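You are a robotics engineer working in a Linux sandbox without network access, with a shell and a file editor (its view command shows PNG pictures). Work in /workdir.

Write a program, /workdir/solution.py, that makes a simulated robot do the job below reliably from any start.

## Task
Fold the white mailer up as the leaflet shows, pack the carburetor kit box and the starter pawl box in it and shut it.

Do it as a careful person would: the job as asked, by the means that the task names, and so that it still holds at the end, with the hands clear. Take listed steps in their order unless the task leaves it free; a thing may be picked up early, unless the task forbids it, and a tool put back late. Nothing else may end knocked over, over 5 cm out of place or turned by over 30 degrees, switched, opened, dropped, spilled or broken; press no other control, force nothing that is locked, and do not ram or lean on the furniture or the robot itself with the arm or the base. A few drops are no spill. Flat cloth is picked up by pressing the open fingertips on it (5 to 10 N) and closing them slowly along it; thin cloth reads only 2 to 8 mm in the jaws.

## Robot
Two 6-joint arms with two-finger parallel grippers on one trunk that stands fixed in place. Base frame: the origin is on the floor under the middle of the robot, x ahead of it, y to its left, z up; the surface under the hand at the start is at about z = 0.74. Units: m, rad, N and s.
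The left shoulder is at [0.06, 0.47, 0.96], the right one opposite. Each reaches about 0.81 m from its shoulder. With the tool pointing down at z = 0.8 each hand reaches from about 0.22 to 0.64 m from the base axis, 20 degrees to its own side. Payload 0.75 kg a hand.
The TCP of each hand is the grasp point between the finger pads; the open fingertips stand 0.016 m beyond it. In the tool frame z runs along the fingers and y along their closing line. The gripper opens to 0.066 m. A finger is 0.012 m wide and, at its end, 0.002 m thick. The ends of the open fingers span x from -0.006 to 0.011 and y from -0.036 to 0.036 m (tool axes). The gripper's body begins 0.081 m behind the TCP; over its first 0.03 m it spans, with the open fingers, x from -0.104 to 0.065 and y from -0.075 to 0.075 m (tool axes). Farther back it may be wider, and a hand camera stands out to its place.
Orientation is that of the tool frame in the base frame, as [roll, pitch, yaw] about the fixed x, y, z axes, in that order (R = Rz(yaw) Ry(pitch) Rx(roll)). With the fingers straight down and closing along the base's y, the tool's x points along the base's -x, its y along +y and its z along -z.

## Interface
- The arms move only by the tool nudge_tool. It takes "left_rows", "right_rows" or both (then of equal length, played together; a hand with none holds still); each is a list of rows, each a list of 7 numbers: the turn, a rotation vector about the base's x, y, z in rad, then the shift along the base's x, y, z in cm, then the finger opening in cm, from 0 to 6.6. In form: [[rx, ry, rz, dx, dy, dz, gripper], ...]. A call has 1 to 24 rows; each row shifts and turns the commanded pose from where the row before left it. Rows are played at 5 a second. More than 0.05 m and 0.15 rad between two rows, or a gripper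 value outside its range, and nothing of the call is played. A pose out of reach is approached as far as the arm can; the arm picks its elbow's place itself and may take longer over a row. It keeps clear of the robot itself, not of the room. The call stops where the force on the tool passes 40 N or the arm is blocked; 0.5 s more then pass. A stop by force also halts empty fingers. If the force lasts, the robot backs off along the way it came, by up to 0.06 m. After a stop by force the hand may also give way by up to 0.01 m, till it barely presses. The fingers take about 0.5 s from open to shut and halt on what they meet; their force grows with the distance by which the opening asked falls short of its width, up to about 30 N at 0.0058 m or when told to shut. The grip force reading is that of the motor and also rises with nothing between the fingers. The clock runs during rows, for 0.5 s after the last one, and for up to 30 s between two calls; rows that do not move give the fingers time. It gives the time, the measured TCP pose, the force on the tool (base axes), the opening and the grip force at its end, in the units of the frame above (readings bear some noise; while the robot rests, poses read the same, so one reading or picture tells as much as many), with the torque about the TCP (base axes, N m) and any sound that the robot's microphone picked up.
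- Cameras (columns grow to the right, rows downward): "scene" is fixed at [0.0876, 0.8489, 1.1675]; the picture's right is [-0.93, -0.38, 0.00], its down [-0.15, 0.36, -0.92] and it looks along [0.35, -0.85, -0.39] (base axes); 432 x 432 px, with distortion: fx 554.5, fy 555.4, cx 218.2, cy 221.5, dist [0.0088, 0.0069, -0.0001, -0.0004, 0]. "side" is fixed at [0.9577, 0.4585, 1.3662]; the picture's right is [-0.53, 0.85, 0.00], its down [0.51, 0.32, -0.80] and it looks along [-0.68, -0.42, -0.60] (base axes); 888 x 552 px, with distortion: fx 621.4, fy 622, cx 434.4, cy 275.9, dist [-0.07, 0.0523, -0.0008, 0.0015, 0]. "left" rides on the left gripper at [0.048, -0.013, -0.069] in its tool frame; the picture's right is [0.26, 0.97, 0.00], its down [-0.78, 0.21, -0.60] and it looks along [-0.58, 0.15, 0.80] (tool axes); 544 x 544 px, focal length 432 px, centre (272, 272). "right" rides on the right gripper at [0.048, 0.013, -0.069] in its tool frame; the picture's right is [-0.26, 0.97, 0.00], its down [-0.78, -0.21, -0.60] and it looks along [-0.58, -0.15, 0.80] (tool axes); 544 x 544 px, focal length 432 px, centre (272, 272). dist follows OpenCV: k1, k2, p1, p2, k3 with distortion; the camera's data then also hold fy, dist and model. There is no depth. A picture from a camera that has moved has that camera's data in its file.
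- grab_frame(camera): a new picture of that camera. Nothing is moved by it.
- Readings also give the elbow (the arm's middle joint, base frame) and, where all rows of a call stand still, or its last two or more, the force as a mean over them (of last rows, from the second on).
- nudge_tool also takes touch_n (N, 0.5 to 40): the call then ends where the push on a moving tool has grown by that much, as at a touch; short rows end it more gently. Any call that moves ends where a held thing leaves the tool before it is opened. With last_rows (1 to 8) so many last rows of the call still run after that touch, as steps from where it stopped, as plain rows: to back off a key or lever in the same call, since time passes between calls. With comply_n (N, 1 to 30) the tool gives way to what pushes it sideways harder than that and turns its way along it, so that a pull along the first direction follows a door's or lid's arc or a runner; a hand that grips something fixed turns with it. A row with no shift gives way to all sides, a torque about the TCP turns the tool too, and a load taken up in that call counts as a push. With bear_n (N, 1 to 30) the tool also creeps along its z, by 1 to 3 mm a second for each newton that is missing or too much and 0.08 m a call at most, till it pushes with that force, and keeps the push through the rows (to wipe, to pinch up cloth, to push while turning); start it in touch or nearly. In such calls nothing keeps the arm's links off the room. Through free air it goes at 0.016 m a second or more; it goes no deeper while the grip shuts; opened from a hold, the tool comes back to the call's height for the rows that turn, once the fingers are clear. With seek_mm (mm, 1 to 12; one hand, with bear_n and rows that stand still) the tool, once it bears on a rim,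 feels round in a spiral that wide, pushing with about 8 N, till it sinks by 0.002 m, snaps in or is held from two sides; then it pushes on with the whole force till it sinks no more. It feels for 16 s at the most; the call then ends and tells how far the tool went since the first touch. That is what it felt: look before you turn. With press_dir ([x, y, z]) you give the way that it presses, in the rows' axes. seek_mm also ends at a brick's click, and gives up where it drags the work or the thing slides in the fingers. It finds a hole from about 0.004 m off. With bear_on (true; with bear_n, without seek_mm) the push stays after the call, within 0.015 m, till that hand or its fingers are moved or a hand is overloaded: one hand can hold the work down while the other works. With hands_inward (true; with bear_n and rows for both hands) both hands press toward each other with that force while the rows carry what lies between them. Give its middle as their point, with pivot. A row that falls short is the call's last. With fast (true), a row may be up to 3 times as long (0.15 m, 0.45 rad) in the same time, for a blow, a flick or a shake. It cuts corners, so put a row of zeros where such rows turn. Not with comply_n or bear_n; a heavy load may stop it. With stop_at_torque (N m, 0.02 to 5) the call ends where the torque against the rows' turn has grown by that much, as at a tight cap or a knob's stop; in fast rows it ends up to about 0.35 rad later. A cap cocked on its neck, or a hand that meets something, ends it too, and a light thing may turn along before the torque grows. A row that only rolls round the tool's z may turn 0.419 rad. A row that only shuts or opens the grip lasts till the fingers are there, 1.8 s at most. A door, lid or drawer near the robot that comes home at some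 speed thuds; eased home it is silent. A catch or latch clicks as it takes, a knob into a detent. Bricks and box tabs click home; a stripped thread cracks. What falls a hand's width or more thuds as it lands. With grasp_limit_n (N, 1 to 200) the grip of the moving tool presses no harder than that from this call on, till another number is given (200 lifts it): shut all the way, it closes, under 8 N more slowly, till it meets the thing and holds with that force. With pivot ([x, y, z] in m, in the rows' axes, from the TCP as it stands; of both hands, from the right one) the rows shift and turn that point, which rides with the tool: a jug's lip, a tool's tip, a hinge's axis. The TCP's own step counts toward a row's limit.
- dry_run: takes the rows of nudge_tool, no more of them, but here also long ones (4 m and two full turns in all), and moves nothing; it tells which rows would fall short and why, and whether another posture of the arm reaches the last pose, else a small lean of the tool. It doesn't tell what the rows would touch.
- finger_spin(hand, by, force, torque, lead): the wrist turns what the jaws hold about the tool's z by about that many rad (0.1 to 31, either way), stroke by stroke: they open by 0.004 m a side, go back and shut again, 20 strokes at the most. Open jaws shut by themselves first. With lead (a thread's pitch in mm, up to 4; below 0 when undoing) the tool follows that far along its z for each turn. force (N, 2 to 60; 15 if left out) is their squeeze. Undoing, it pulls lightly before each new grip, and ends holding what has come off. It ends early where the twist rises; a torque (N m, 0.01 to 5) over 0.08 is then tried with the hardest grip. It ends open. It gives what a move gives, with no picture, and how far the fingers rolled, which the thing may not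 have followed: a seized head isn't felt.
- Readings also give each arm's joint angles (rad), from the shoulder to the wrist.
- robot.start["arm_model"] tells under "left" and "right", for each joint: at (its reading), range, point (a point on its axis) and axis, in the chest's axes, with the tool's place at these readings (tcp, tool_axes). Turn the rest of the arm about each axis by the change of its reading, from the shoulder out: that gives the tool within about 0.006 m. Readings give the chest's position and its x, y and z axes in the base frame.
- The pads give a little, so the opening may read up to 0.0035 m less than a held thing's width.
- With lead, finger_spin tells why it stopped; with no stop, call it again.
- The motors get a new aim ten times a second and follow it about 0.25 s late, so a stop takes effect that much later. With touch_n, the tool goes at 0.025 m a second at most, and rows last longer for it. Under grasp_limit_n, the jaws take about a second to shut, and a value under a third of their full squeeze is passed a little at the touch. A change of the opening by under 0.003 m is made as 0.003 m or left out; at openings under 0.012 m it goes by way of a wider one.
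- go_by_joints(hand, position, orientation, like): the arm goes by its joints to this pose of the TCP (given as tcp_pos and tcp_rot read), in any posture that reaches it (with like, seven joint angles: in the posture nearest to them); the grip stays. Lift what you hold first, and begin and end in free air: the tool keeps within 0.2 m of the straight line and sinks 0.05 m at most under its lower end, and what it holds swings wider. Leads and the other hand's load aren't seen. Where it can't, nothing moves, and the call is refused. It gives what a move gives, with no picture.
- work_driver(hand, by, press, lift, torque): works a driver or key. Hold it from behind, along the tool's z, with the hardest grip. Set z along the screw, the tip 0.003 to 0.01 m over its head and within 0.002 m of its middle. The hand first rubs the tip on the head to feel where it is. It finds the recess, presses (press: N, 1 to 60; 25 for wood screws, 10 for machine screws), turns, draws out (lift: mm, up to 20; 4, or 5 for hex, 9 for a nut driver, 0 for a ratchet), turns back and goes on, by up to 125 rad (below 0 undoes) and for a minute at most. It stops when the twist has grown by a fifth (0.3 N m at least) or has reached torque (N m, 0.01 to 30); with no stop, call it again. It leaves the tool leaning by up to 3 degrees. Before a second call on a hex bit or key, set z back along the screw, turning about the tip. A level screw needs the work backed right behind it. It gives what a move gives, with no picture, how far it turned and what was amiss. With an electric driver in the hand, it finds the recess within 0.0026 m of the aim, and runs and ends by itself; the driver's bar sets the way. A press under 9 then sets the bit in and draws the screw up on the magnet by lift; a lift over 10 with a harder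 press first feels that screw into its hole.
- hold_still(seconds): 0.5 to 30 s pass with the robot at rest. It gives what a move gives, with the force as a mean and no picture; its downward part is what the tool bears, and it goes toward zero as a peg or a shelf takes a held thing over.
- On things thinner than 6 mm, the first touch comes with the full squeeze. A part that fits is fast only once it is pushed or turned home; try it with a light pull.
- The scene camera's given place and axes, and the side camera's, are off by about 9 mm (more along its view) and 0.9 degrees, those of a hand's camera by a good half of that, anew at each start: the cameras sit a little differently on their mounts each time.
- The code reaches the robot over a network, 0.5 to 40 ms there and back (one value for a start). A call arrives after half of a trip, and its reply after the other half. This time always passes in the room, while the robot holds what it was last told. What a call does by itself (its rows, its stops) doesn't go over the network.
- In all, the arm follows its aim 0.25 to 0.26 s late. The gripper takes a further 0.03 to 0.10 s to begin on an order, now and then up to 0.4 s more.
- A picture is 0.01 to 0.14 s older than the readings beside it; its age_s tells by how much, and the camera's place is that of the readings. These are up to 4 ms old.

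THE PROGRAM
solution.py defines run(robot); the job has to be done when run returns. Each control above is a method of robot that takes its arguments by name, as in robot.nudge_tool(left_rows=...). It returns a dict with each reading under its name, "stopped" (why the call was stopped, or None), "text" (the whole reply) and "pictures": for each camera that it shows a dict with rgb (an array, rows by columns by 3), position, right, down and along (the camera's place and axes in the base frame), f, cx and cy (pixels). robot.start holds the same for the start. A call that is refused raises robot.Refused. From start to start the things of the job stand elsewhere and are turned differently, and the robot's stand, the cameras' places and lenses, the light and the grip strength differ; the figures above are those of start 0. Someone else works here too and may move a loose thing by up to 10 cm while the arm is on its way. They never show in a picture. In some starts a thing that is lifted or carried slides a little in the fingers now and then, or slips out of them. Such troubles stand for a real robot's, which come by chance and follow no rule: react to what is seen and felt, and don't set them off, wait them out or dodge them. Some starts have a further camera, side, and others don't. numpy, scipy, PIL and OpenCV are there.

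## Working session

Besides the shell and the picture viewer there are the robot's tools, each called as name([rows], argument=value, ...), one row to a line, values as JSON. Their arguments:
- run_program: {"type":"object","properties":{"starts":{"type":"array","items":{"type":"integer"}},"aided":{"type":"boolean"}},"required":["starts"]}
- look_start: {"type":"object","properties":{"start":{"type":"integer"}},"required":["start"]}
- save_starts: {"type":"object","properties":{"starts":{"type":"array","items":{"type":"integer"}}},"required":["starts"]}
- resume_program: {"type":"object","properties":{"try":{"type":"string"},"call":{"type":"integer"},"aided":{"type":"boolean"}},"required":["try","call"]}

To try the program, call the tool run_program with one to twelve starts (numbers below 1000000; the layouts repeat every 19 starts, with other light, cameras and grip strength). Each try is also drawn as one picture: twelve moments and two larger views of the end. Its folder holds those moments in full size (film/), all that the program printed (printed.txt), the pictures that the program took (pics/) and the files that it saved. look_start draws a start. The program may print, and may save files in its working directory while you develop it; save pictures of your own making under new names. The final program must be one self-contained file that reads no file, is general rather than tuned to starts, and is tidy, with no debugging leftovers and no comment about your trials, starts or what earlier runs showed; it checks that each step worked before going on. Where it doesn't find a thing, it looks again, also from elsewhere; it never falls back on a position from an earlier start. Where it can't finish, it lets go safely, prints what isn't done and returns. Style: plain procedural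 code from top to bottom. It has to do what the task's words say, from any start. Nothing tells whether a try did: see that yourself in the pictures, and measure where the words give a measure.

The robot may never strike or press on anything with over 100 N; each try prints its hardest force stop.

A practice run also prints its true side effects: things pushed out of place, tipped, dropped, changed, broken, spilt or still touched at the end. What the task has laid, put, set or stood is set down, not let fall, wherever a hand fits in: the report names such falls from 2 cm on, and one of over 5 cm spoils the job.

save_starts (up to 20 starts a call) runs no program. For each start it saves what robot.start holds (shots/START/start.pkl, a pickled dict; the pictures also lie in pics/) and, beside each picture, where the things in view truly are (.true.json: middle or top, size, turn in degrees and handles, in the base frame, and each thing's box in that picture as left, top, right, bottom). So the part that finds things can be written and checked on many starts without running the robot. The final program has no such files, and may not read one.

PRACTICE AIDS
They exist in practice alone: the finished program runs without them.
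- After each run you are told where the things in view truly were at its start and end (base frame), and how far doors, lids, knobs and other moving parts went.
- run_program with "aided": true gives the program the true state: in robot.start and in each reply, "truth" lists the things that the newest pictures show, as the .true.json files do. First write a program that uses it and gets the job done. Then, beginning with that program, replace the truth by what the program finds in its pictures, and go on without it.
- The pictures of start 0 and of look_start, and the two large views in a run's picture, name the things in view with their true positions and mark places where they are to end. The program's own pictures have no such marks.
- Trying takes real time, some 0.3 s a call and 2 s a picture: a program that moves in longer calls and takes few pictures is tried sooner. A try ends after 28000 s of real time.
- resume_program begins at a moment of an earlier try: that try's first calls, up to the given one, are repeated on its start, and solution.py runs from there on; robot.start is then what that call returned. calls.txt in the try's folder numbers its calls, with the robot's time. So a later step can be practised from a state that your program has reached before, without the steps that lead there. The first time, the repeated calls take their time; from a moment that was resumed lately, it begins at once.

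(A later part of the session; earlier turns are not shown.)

```bash
cd /workdir; ls; ls src dev runs; wc -l src/* dev/*; cat src/a_base.py
```

```text
dev
pics
runs
shots
solution.py
src
start0
dev:
__pycache__
cal1.py
cal2.py
cal3.py
cal_15.pkl
ck_b1.pkl
ck_b2.pkl
ck_back.pkl
ck_ears.pkl
ck_front.pkl
ck_h1.pkl
ck_h2.pkl
ck_hold.pkl
ck_w0.pkl
ck_wing.pkl
clear.py
d1.py
d2.py
exp.py
fing.py
fr3.py
fr4.py
fric.py
geo0.py
handview.py
kin.py
kp.py
lib.py
model.py
mont.py
mv.py
off.py
rect0.py
sag.py
sag2.py
show.sh
t_search.py
t_top.py

runs:
002_start0
003_start0
004_start15
005_start15
006_start15
007_start1
007_start15
008_start15
009_start15
010_start15
011_start15
012_start15
013_start15
013_start3
014_start15
015_start15
016_start15
017_start15
018_start15
019_start15
020_start15
021_start15
022_start15
023_start15
024_start15
025_start15
026_start15

src:
a_base.py
b_model.py
c_see.py
d_cal.py
f_fold.py
    243 src/a_base.py
     85 src/b_model.py
    220 src/c_see.py
     67 src/d_cal.py
    138 src/f_fold.py
      0 dev/__pycache__
     23 dev/cal1.py
     40 dev/cal2.py
     41 dev/cal3.py
      1 dev/cal_15.pkl
     35 dev/ck_b1.pkl
     42 dev/ck_b2.pkl
     30 dev/ck_back.pkl
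     84 dev/ck_ears.pkl
     83 dev/ck_front.pkl
     33 dev/ck_h1.pkl
     33 dev/ck_h2.pkl
     33 dev/ck_hold.pkl
     30 dev/ck_w0.pkl
     46 dev/ck_wing.pkl
     58 dev/clear.py
     15 dev/d1.py
     23 dev/d2.py
     69 dev/exp.py
     52 dev/fing.py
     11 dev/fr3.py
     10 dev/fr4.py
     13 dev/fric.py
     19 dev/geo0.py
     13 dev/handview.py
     52 dev/kin.py
     16 dev/kp.py
     11 dev/lib.py
     74 dev/model.py
     14 dev/mont.py
     64 dev/mv.py
     26 dev/off.py
     26 dev/rect0.py
     18 dev/sag.py
     21 dev/sag2.py
      5 dev/show.sh
      8 dev/t_search.py
     15 dev/t_top.py
   1940 total
import cv2
import numpy as np
from scipy.ndimage import map_coordinates
from scipy.optimize import least_squares
from scipy.spatial.transform import Rotation

# ---------------------------------------------------------------- figures

TABLE = 0.74
CARD = 0.0028
SIDE = {"left": 1, "right": -1}
EX, EY, EZ = np.eye(3)

UPPER_ARM, FOREARM, HAND = np.hypot(0.3, 0.06), 0.3, 0.1997
TIP = np.array([0.0036, 0.0, 0.016])  # middle of the fingers' ends, from the TCP
STIFFNESS = np.array([70.0, 265.0, 227.0, 78.0, 75.0, 30.0])  # of each joint, N m / rad
OPEN = 66.0

NOW = {}  # the robot, its last reply and what is known of the mailer
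ARM = {}  # per hand: command, grip and calibration


class Stuck(Exception):
    """A step that cannot be finished."""


# ---------------------------------------------------------------- geometry

def unit(v):
    v = np.asarray(v, float)
    return v / np.linalg.norm(v)


def rot(v):
    return cv2.Rodrigues(np.asarray(v, float))[0]


def rotvec(R):
    return Rotation.from_matrix(R).as_rotvec()


def turn(axis, degrees):
    return rot(np.asarray(axis, float) * np.radians(degrees))


def tilted(azimuth, tilt, spin=0.0):
    """Tool axes: leaning by tilt from straight down, pointing toward azimuth, spun about z."""
    return turn(EZ, azimuth) @ turn(EY, 180 - tilt) @ turn(EZ, spin)


def shoulder(hand):
    return np.array([0.06, 0.47 * SIDE[hand], 0.96])


def forward(hand, q):
    """TCP pose for six joint angles."""
    s = -SIDE[hand]
    R = rot(EZ * s * q[0]) @ rot(EY * q[1])
    p = shoulder(hand) + R @ [0.06, 0, 0.3]
    R = R @ rot(EY * q[2]) @ rot(EZ * s * q[3])
    p = p + R[:, 2] * FOREARM
    R = R @ rot(EY * q[4]) @ rot(EZ * s * q[5])
    return p + R[:, 2] * HAND, R


def inverse(hand, p, R):
    """Joint angles for a TCP pose; the arm is stretched out where the pose is too far."""
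    s = -SIDE[hand]
    w = p - HAND * R[:, 2] - shoulder(hand)
    d = min(np.linalg.norm(w), UPPER_ARM + FOREARM - 1e-5)
    heading, crank = np.arctan2(w[1], w[0]), np.arctan2(0.06, 0.3)
    lift = np.arctan2(np.hypot(w[0], w[1]), w[2]) - crank
    lift -= np.arccos((UPPER_ARM ** 2 + d * d - FOREARM ** 2) / (2 * UPPER_ARM * d))
    elbow = np.pi + crank - np.arccos((UPPER_ARM ** 2 + FOREARM ** 2 - d * d) / (2 * UPPER_ARM * FOREARM))
    M = (rot(EZ * heading) @ rot(EY * (lift + elbow))).T @ R
    return np.array([s * heading, lift, elbow, s * np.arctan2(M[1, 2], M[0, 2]),
                     np.arccos(np.clip(M[2, 2], -1, 1)), s * np.arctan2(M[2, 1], -M[2, 0])])


def tip_from_joints(hand, q, cal=None):
    """True fingertip pose for joint readings. cal: joint offsets, shoulder shift, tool shift."""
    cal = ARM[hand]["cal"] if cal is None else cal
    p, R = forward(hand, q + cal[:6])
    return p + cal[6:9] + R @ (TIP + cal[9:12]), R


def joints_for_tip(hand, pose):
    cal = ARM[hand]["cal"]
    p, R = pose
    return inverse(hand, p - cal[6:9] - R @ (TIP + cal[9:12]), R) - cal[:6]


def read_pose(hand, reply):
    return np.array(reply[hand + "_tcp_pos"]), Rotation.from_euler("xyz", reply[hand + "_tcp_rot"]).as_matrix()


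def joints(hand):
    return inverse(hand, *read_pose(hand, NOW["reply"]))


def tip(hand):
    return tip_from_joints(hand, joints(hand))


def reachable(hand, pose):
    q = joints_for_tip(hand, pose)
    return q[2] > 0.5 and abs(q[3]) < 2.6 and 0.2 < q[4] < 2.1 and abs(q[5]) < 2.95


def jacobian(hand, q):
    return np.array([tip_from_joints(hand, q + step)[0] - tip_from_joints(hand, q - step)[0]
                     for step in np.eye(6) * 1e-4]).T / 2e-4


def pressed(hand, pose, force):
    """The pose to aim at, so that the soft arm pushes with this force on something at that pose."""
    q = joints_for_tip(hand, pose)
    return tip_from_joints(hand, q + jacobian(hand, q).T @ force / STIFFNESS)


def droop(q):
    """How far each joint gives under the arm's own weight."""
    s, c = np.sin(q[1] + q[2]), np.cos(q[1] + q[2])
    elbow = 0.06 * np.cos(q[1]) + 0.3 * np.sin(q[1])
    hand = 0.3 * s + 0.1 * (np.cos(q[4]) * s + np.sin(q[4]) * np.cos(q[3]) * c)
    return np.array([0, 0.063 * elbow + 0.026 * hand, 0.03 * hand, -0.02 * np.sin(q[4]) * np.sin(q[3]) * s,
                     0.007 * (np.sin(q[4]) * c + np.cos(q[4]) * np.cos(q[3]) * s), 0])


def trail(q):
    """How far each joint trails its aim by friction."""
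    return np.array([5.5, 4.0, 6.2, 1.2, 2.0, 5.5]) * 1e-3 + np.abs(droop(q)) * [0, 0.5, 0.2, 0.1, 0, 0]


def blend(a, b, t):
    return a[0] + (b[0] - a[0]) * t, rot(rotvec(b[1] @ a[1].T) * t) @ a[1]


# ---------------------------------------------------------------- moving

def begin(robot):
    NOW.update(robot=robot, reply=robot.start, sounds=[])
    for hand in SIDE:
        ARM[hand] = dict(cal=np.zeros(15), sag=np.zeros(6), grip=round(robot.start[hand + "_finger_gap"] * 1000, 1))
        position, axes = park_pose(hand)
        NOW["reply"] = robot.go_by_joints(hand=hand, position=position.tolist(),
                                          orientation=Rotation.from_matrix(axes).as_euler("xyz").tolist())
        restart_command(hand)
        ARM[hand]["command"] = (position, axes)


def restart_command(hand):
    """The robot's command is the measured pose at the start and after a stop."""
    arm = ARM[hand]
    arm.update(command=read_pose(hand, NOW["reply"]), aim=joints(hand), goal=tip(hand), way=np.zeros(6))


def play(paths, grips=None, free=False, **options):
    """Play one fingertip pose a row, leading each joint by its friction. True if not stopped.

    After a move in free air the joints' sag is learnt from where they came to rest.
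    """
    count = len(next(iter(paths.values())))
    for first in range(0, count, 24):
        rows = {}
        for hand, path in paths.items():
            arm = ARM[hand]
            rows[hand + "_rows"] = []
            for i in range(first, min(first + 24, count)):
                if grips and hand in grips:
                    arm["grip"] = float(np.broadcast_to(grips[hand], count)[i])
                q = joints_for_tip(hand, path[i])
                arm["way"] = np.clip(arm["way"] + (q - arm["aim"]) / 0.001, -1, 1)
                p, R = forward(hand, q - droop(q) - arm["sag"] + arm["way"] * trail(q))
                spin, shift = rotvec(R @ arm["command"][1].T), p - arm["command"][0]
                spin *= min(1, 0.148 / (np.linalg.norm(spin) + 1e-9))
                shift *= min(1, 0.049 / (np.linalg.norm(shift) + 1e-9))
                rows[hand + "_rows"].append([*map(float, spin), *map(float, shift * 100), arm["grip"] / 10])
                arm.update(aim=q, goal=path[i], command=(arm["command"][0] + shift, rot(spin) @ arm["command"][1]))
        reply = NOW["reply"] = NOW["robot"].nudge_tool(**rows, **options)
        short = [hand for hand in paths if any(key.startswith(hand + " hand out of reach") for key in reply)]
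        if reply["stopped"] or short:
            for hand in paths:
                restart_command(hand)
            return False
    if free:
        for hand in paths:
            arm = ARM[hand]
            arm["aim"] = joints(hand)
            arm["sag"] += 0.5 * (arm["aim"] - inverse(hand, *arm["command"]) - droop(arm["aim"])
                                 + arm["way"] * trail(arm["aim"]) - arm["sag"])
    return True


def spaced(hand, poses, step):
    """Distance along a chain of poses from the hand's last goal on, in rows of step mm."""
    chain = [ARM[hand]["goal"]] + poses
    return [max(np.linalg.norm(b[0] - a[0]) * 1000 / step, np.linalg.norm(rotvec(b[1] @ a[1].T)) / 0.1)
            for a, b in zip(chain, chain[1:])]


def move(step=15.0, grips=None, free=False, options=None, **goals):
    """Straight lines through each hand's pose or list of poses, both hands in step."""
    goals = {hand: goal if isinstance(goal, list) else [goal] for hand, goal in goals.items()}
    legs = max(len(poses) for poses in goals.values())
    goals = {hand: poses + poses[-1:] * (legs - len(poses)) for hand, poses in goals.items()}
    counts = np.ceil(np.max([spaced(hand, poses, step) for hand, poses in goals.items()], axis=0) + 1e-6)
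    paths = {}
    for hand, poses in goals.items():
        chain = [ARM[hand]["goal"]] + poses
        paths[hand] = [blend(a, b, k / n) for a, b, n in zip(chain, chain[1:], counts) for k in np.arange(1, n + 1)]
    return play(paths, grips, free, **(options or {}))


def fly(grips=None, **goals):
    """Through free air, joint by joint, so that the wrist turns the way that it can."""
    ends = {hand: (joints_for_tip(hand, ARM[hand]["goal"]), joints_for_tip(hand, goal)) for hand, goal in goals.items()}
    count = 2
    for hand, (a, b) in ends.items():
        poses = [tip_from_joints(hand, a + (b - a) * t) for t in np.linspace(0, 1, 9)]
        for u, v in zip(poses, poses[1:]):
            count = max(count, int(8 * max(np.linalg.norm(u[0] - v[0]) / 0.03,
                                           np.linalg.norm(rotvec(u[1] @ v[1].T)) / 0.115)) + 1)
    ease = list(np.arange(1, count) / count) + [1 - 0.3 / count, 1]
    return play({hand: [tip_from_joints(hand, a + (b - a) * t) for t in ease] for hand, (a, b) in ends.items()},
                grips, free=True)


def settle(*hands, within=0.0015):
    """In free air: correct until the fingertips are where they were sent."""
    for _ in range(3):
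        off = [hand for hand in hands if np.linalg.norm(tip(hand)[0] - ARM[hand]["goal"][0]) > within]
        if not off:
            return
        play({hand: [ARM[hand]["goal"]] * 2 for hand in off}, free=True)


def grip(rows=3, options=None, **openings):
    play({hand: [ARM[hand]["goal"]] * rows for hand in openings}, openings, **(options or {}))


def gap(hand):
    return NOW["reply"][hand + "_finger_gap"] * 1000wc: dev/__pycache__: Is a directory
```

```bash
cd /workdir; cat src/b_model.py src/f_fold.py; cat dev/exp.py dev/lib.py dev/show.sh; cat solution.py
```

```text
# ---------------------------------------------------------------- the mailer's shape

def mirrored(points, sx=1, sy=1):
    points = [(x * sx, y * sy) for x, y in points]
    return points if sx * sy > 0 else points[::-1]


def blank_panels():
    """name: (parent, point on the crease, its axis, outline), in mm on the flat blank.

    X runs to the right along the floor, Y toward the lid.
    """
    ear = [(85, 55), (128, 55), (131.5, 58.5), (131.5, 102.5), (107, 117.5), (85, 118.7)]
    panels = {
        "floor": (None, (0, 0), (1, 0), [(-88.2, -51.5), (88.2, -51.5), (88.2, 51.5), (-88.2, 51.5)]),
        "front": ("floor", (0, -51.5), (-1, 0), [(-85, -120.5), (-10, -120.5), (-7, -113.8), (0, -111), (7, -113.8),
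                                                 (10, -120.5), (85, -120.5), (85, -51.5), (-85, -51.5)]),
        "back": ("floor", (0, 51.5), (1, 0), [(-85, 51.5), (85, 51.5), (85, 120.7), (-85, 120.7)]),
        "lid": ("back", (0, 120.7), (1, 0), [(-77, 120.7), (77, 120.7), (77, 220.1), (-77, 220.1)]),
        "flap": ("lid", (0, 220.1), (1, 0), [(-72, 220.1), (72, 220.1), (70, 262), (67.5, 272), (60, 279.5), (50, 282),
                                             (-50, 282), (-60, 279.5), (-67.5, 272), (-70, 262)])}
    for hand, side in SIDE.items():
        s = -side
        for name, parent, x, outline in (
                ("front ear", "front", 85, mirrored(ear, 1, -1)),
                ("back ear", "back", 85, ear),
                ("outer", "floor", 88.2, [(88.2, -53), (157.3, -53), (157.3, 53), (88.2, 53)]),
                ("top", hand + " outer", 157.3, [(157.3, -49.5), (164.1, -49.3), (164.1, 49.3), (157.3, 49.5)]),
                ("inner", hand + " top", 164.1, [(164.1, -49.3), (231.5, -46.2), (231.5, -9), (234.3, -8), (234.3, 8),
                                                 (231.5, 9), (231.5, 46.2), (164.1, 49.3)]),
                ("wing", "lid", 77, [(77, 123), (86, 124), (96, 127.5), (108, 134), (122, 146.5), (136, 164.5),
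                                     (136, 191.5), (77, 213.5)])):
            panels[hand + " " + name] = (parent, (x * s, 0), (0, -s), mirrored(outline, s))
    return panels


PANELS = blank_panels()


def panel_frames(place, folds):
    """Each panel's (R, t) from the flat blank (m, z = 0 in mid card) to the base frame."""
    frames = {"floor": (rot(EZ * place[2]), np.array([place[0], place[1], TABLE + CARD / 2]))}
    for name, (parent, point, axis, _) in PANELS.items():
        if parent:
            R0, t0 = frames[parent]
            point, R = np.array([*point, 0]) / 1000, turn([*axis, 0], folds.get(name, 0))
            frames[name] = (R0 @ R, t0 + R0 @ (point - R @ point))
    return frames


def blank_outline(step):
    """Points (m) on the flat blank's rim, with their outward normals."""
    polygons = [np.array(panel[3], np.float32) for panel in PANELS.values()]
    points, normals = [], []
    for polygon in polygons:
        for a, b in zip(polygon, np.roll(polygon, -1, 0)):
            length = np.linalg.norm(b - a)
            normal, count = np.array([b[1] - a[1], a[0] - b[0]]) / length, max(int(length / step), 1)
            for t in (np.arange(count) + 0.5) / count:
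                p = a + (b - a) * t
                beyond = tuple(map(float, p + normal * 5))
                if length > 3 and all(cv2.pointPolygonTest(other, beyond, False) < 0 for other in polygons):
                    points.append([*p / 1000, CARD / 2])
                    normals.append([*normal, 0])
    return np.array(points), np.array(normals)


RIM, RIM_OUT = blank_outline(5)


def at(x, y, z):
    """Base-frame point for mm in the mailer's frame, z from the table."""
    place = NOW["place"]
    return np.array([place[0], place[1], TABLE]) + rot(EZ * place[2]) @ np.array([x, y, z]) / 1000


def pose_at(point, axes):
    """Fingertip pose from a point (mm) and tool axes in the mailer's frame."""
    return at(*point), rot(EZ * NOW["place"][2]) @ axes


def in_mailer(p):
    return (p - at(0, 0, 0)) @ rot(EZ * NOW["place"][2]) * 1000


# ---------------------------------------------------------------- hands on the mailer

def spot(hand, point, axes, finger=0.0):
    """A pose given for the mailer's right side, mirrored for the left hand.

    The point (mm) lies by finger from the middle of the jaws, along their closing line.
    """
    point = np.array(point, float) - axes[:, 1] * finger
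    if hand == "left":
        point, axes = point * [-1, 1, 1], np.diag([-1, 1, 1]) @ axes @ np.diag([1, -1, 1])
    return pose_at(point, axes)


def raised(pose, height):
    return pose[0] + EZ * height / 1000, pose[1]


def drawn_back(pose, distance):
    return pose[0] - pose[1][:, 2] * distance / 1000, pose[1]


def touch_down(hand, pose):
    """Lower the hand to this pose, and on until it is held up. How much higher (mm) that was."""
    move(free=True, **{hand: raised(pose, 20)})
    move(step=5, free=True, **{hand: raised(pose, 12)})
    move(step=5, **{hand: raised(pose, 6)})
    lag = min((tip(hand)[0] - pose[0])[2] * 1000 - 6, 2)
    for depth in (3.5, 6, 8.5, 11):
        move(step=4, **{hand: raised(pose, -depth)})
        height = (tip(hand)[0] - pose[0])[2] * 1000
        if height + depth > max(lag, 0) + 3:
            break
    return height


def hold_down(hand, x, y, axes, opening, force=12.0):
    """Press the card on the table with both fingertips."""
    pose = spot(hand, (x, y, 4), axes)
    fly(grips={hand: opening}, **{hand: raised(pose, 70)})
    pose = ARM[hand]["held"] = raised(pose, touch_down(hand, pose))
    move(step=4, **{hand: pressed(hand, pose, -EZ * force)})


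def hold_floor(hand, y, force=18.0):
    hold_down(hand, 15, y, turn(EX, 8) @ tilted(180, 0, -90), OPEN, force)


def let_go(hand, height=70):
    move(step=20, **{hand: [raised(ARM[hand]["held"], 10), raised(ARM[hand]["held"], height)]})


def pry(hand, edge, spin, radius, height, force):
    """Set one open finger on the table against a panel's side edge, push, and draw the edge up."""
    def at_edge(depth, z):
        return spot(hand, (edge[0] - depth, edge[1], z), tilted(180, 10, spin), -OPEN / 2 * np.sign(spin))

    fly(grips={hand: OPEN}, **{hand: at_edge(-6, 70)})
    table = touch_down(hand, at_edge(-6, 0))
    way = unit(at_edge(1, 0)[0] - at_edge(0, 0)[0])
    push = (pressed(hand, at_edge(0, 0), way * force)[0] - at_edge(0, 0)[0]) @ way * 1000
    move(step=3, **{hand: [at_edge(-4, table - 2)] + [at_edge(push, table - 1.5)] * 3})
    trace(("in", round(push)), hand)
    move(step=2, **{hand: [at_edge(push * (1 - 0.5 * t * t) + radius - np.sqrt(radius ** 2 - (t * height) ** 2), t * height)
                           for t in (0.25, 0.5, 0.75, 1)]})
    trace("up", hand)
    move(step=8, **{hand: [at_edge(-12, height), at_edge(-12, height + 25)]})
    return table


def on_arc(x, hinge, radius, angle, behind=1.4):
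    """A point on the outer face of a wall that turns about the level line Y = hinge."""
    c, s = np.cos(np.radians(angle)), np.sin(np.radians(angle))
    return np.array([x, hinge + np.sign(hinge) * (radius * c + behind * s), 1.4 + radius * s - behind * c])


def start_wall(end):
    """Bend a wall's ear up, slide a finger under it and on under the wall, and lift that."""
    pry("right", (131.5, 72 * end), 90 * end, 46.5, 33, 6.5)
    axes = tilted(180 if end > 0 else 195, 55, 90)

    def under(out, angle):
        point = on_arc(73, 51.5 * end, 56, angle) - unit(axes[:, 2] * [1, 1, 0]) * out
        return spot("right", point, axes, -OPEN / 2)

    fly(right=raised(under(75, 3), 45))
    move(free=True, step=10, right=under(75, 3))
    move(step=6, right=[under(12, 3), under(0, 6)])
    trace("under", "right")
    move(step=6, right=[under(0, angle) for angle in (18, 30, 44, 58)])
    trace("lift", "right")
    move(step=10, right=[under(0, 46), under(0, 32), under(75, 30), raised(under(75, 30), 40)])
    trace("out", "right")


def sweep_wall(end, over):
    def behind(out, angle):
        axes = tilted(180 if end > 0 else 195, 66, 0)
        return spot("right", on_arc(70, 51.5 * end, 55, angle, 4) - unit(axes[:, 2] * [1, 1, 0]) * out, axes)

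    fly(grips={"right": 0}, right=raised(behind(80, 33), 30))
    move(free=True, step=10, right=behind(80, 33))
    move(step=7, right=[behind(0, angle) for angle in np.linspace(33, over, 7)])
    trace("over", "right")
    move(step=8, right=[behind(0, 95), behind(0, 75), behind(80, 75)])
    trace("out", "right")


def fold_ear(hand, end, over=97):
    """Sweep an ear in about its upright crease; end: -1 at the front wall, 1 at the back wall."""
    def by_ear(angle, radius=34):
        c, s = np.cos(np.radians(angle)), np.sin(np.radians(angle))
        axes = tilted(165 if end > 0 else 180, 45, 0)
        return spot(hand, (85 + radius * c + 4 * s, end * (51.5 - radius * s + 4 * c), 28), axes)

    fly(grips={hand: 0}, **{hand: drawn_back(by_ear(-35, 75), 20)})
    move(free=True, **{hand: by_ear(-35, 40)})
    move(step=7, **{hand: [by_ear(a) for a in np.linspace(0, over, 6)]})
    trace("ear", hand)
    move(**{hand: [by_ear(75), drawn_back(by_ear(75), 70)]})
    trace("out", hand)


def drag(hand, place):
    """Slide the mailer to another place under two pressing fingertips."""
    hold_floor(hand, 0, 8)
    start, held = NOW["place"], ARM[hand]["held"]
    point, axes = in_mailer(held[0]), rot(-EZ * start[2]) @ held[1]
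    pull = unit(np.r_[place[:2] - start[:2], 0]) * 4
    path = []
    for t in np.linspace(0.1, 1, 10):
        NOW["place"] = start + (place - start) * t
        ARM[hand]["held"] = pose_at(point, axes)
        path.append(pressed(hand, ARM[hand]["held"], pull - EZ * 8))
    move(step=10, **{hand: path + path[-1:] * 3})
    trace("dragged", hand)
    let_go(hand)
from lib import *
import lib
LOG=open('log.txt','w')
def pr(*a):
    print(*[np.round(x,1).tolist() if isinstance(x,np.ndarray) else (round(float(x),3) if isinstance(x,(float,np.floating)) else x) for x in a],file=LOG,flush=True)
def short(n): return ''.join(w[0] for w in n.split()).upper() if ' ' in n else n
def T(*names):
    pl,f,th=truth_of(NOW['truth'])
    s=' '.join(f'{short(n)}={v:.{int(abs(v)<6)}f}' for n,v in f.items() if (not names and abs(v)>0.5) or any(k in n for k in names))
    if pl is not None:
        d=in_mailer(np.array(th['white mailer']['centre'])+[*NOW['toff'][:2],0]); s+=f" |d {d[0]:.0f} {d[1]:.0f} {d[2]:.0f} {np.degrees(pl[2]-NOW['place'][2]):.0f} t{th['white mailer']['tilt']}"
    return s
def H(h): 
    r=NOW['reply']; p=in_mailer(tip(h)[0]); g=in_mailer(ARM[h]['goal'][0])
    return f"{h[0]}:({p[0]:.0f},{p[1]:.0f},{p[2]:.1f}) e({p[0]-g[0]:.0f},{p[1]-g[1]:.0f},{p[2]-g[2]:.0f}) F{np.round(np.array(r[h+'_wrist_force'])@rot(EZ*NOW['place'][2])).astype(int).tolist()}".replace(', ',',')+(' STOP '+r['stopped'][:60] if r['stopped'] else '')
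def setup(robot,tag):
    begin(Proxy(robot)); fn=f'/workdir/dev/cal_{tag}.pkl'
    if os.path.exists(fn):
        c=pickle.load(open(fn,'rb'))
        for h in SIDE: ARM[h].update(cal=c[h][0],mount=c[h][1]); ARM[h]['goal']=tip(h)
        NOW['place']=c['place']
        fly(**{h:park_pose(h) for h in SIDE})
    else:
        e=calibrate(); pr('cal',e,NOW['place'].tolist()); 
        for h in SIDE: pr(h,ARM[h]['cal']*1000)
        pickle.dump(dict(place=NOW['place'],**{h:(ARM[h]['cal'],ARM[h]['mount']) for h in SIDE}),open(fn,'wb'))
    t=truth_of(robot.start['truth'])[0]; NOW['toff']=NOW['place']-t
def true_place():
    pl=truth_of(NOW['truth'])[0]; return pl+NOW['toff']

def finger(x,y,z,R,opening=66.0):
    """pose that puts the lower finger's end at x,y,z"""
    p,A=pose_at((x,y,z),R); return p+A[:,1]*opening/2000*np.sign(A[2,1]),A
def FH(h,opening=66.0):
    p,A=tip(h); g,B=ARM[h]['goal']; s=np.sign(B[2,1]); p=in_mailer(p-A[:,1]*opening/2000*s); g=in_mailer(g-B[:,1]*opening/2000*s)
    return f"{h[0]}f:({p[0]:.0f},{p[1]:.0f},{p[2]:.1f}) e({p[0]-g[0]:.0f},{p[1]-g[1]:.0f},{p[2]-g[2]:.1f}) F{np.round(np.array(NOW['reply'][h+'_wrist_force'])@rot(EZ*NOW['place'][2])).astype(int).tolist()}".replace(', ',',')

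import copy
class Proxy:
    def __init__(s,robot,n=0): s.r=robot; s.start=robot.start; s.Refused=robot.Refused; s.n=n; s.log=[]
    def __getattr__(s,name):
        f=getattr(s.r,name)
        def g(**k):
            s.n+=1; r=f(**k)
            if name=='nudge_tool':
                s.log.append(({h:ARM[h]['command'] for h in SIDE},{a:b for a,b in r.items() if a not in('pictures','truth')}))
                snd=[l for l in r['text'].split('\n') if 'sound' in l.lower() or 'click' in l.lower()]
                if snd: pr('SOUND',snd)
                if r['stopped']: pr('STOPPED',r['stopped'][:100])
            if 'truth' in r: NOW['truth']=r['truth']
            return r
        return g
def ck(name):
    pr('CK',name,NOW['robot'].n,'t',NOW['reply']['t'])
    pickle.dump((NOW['robot'].n,{k:v for k,v in NOW.items() if k not in('robot','views')},ARM),open(f'/workdir/dev/ck_{name}.pkl','wb'))
def resume(robot,name):
    n,now,arm=pickle.load(open(f'/workdir/dev/ck_{name}.pkl','rb'))
    NOW.update(now); ARM.update(arm); NOW['robot']=Proxy(robot,n)
def dump(): pickle.dump((NOW['robot'].log,ARM),open('calls.pkl','wb'))
def FM(f): return rot(EZ*NOW['place'][2])@np.array(f,float)
def hold(s): NOW['reply']=NOW['robot'].hold_still(seconds=s)
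def EH(side='right'):
    f=truth_of(NOW['truth'])[1]; a=np.radians(np.cumsum([f.get(side+' '+n,np.nan) for n in('outer','top','inner')]))
    return f"edge {88.2+np.cos(a)@[69.1,6.8,67.4]:.1f},{np.sin(a)@[69.1,6.8,67.4]:.1f}"
def trace(tag,*hands):
    pr(' ',tag,*[H(h) for h in hands],T())
lib.trace=trace
def look(cam='side'):
    snap(cam); NOW['place']=true_place()
import glob as _g
for _f in sorted(_g.glob('/workdir/src/[a-y]_*.py')): exec(compile(open(_f).read(),_f,'exec'),globals())
import pickle,json,os,time
np.set_printoptions(suppress=True,linewidth=200,precision=3)
TN={'front wall':'front','back wall':'back','lid':'lid','tuck flap':'flap'}
for _w in SIDE: TN.update({_w+' front ear':_w+' front ear',_w+' back ear':_w+' back ear',_w+' outer wall':_w+' outer',_w+' wall top':_w+' top',_w+' inner wall':_w+' inner',_w+' lid wing':_w+' wing'})
def truth_of(things):
    th={t['name']:t for t in things}; m=th.get('white mailer')
    return (np.array([*m['centre'][:2],np.radians(m['yaw'])]) if m else None),{TN[n[13:]]:t['now'] for n,t in th.items() if 'now' in t},th
def shot_truth(i):
    return truth_of([t for f in _g.glob(f'/workdir/shots/{i}/pics/*.true.json') for t in json.load(open(f))['things']])
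#!/bin/bash
# usage: show.sh [n pics] [cols] [height]
d=$(ls -dt /workdir/runs/*/ | head -1); cd $d; echo $d; cat log.txt
[ -n "$1" ] && cd pics && python3 /workdir/dev/mont.py ${2:-3} ${3:-400} $(ls *.png | sort -n | tail -$1)
exit 0
import sys
sys.path.insert(0,'/workdir/dev')
from exp import *
def run(robot):
    resume(robot,'b1')
    end=1
    axes = tilted(180, 55, 90)
    def under(out, angle):
        point = on_arc(73, 51.5 * end, 56, angle) - unit(axes[:, 2] * [1, 1, 0]) * out
        return spot("right", point, axes, -OPEN / 2)
    def s(tag): pr(tag,NOW['reply']['t'],T('back','lid'))
    hold(5); s('wait')
    move(right=under(75,8)); move(right=under(0,8),step=7); s('under')
    for dwell in (0,3,10,30):
        move(step=8,right=[under(0,a) for a in (30,44,58)]); s('up')
        if dwell: hold(dwell); s('dwelt')
        move(step=8,right=[under(0,a) for a in (44,30,12)]); s('down')
        hold(3); s('w3'); hold(10); s('w13')
    hold(30); s('w43')
```

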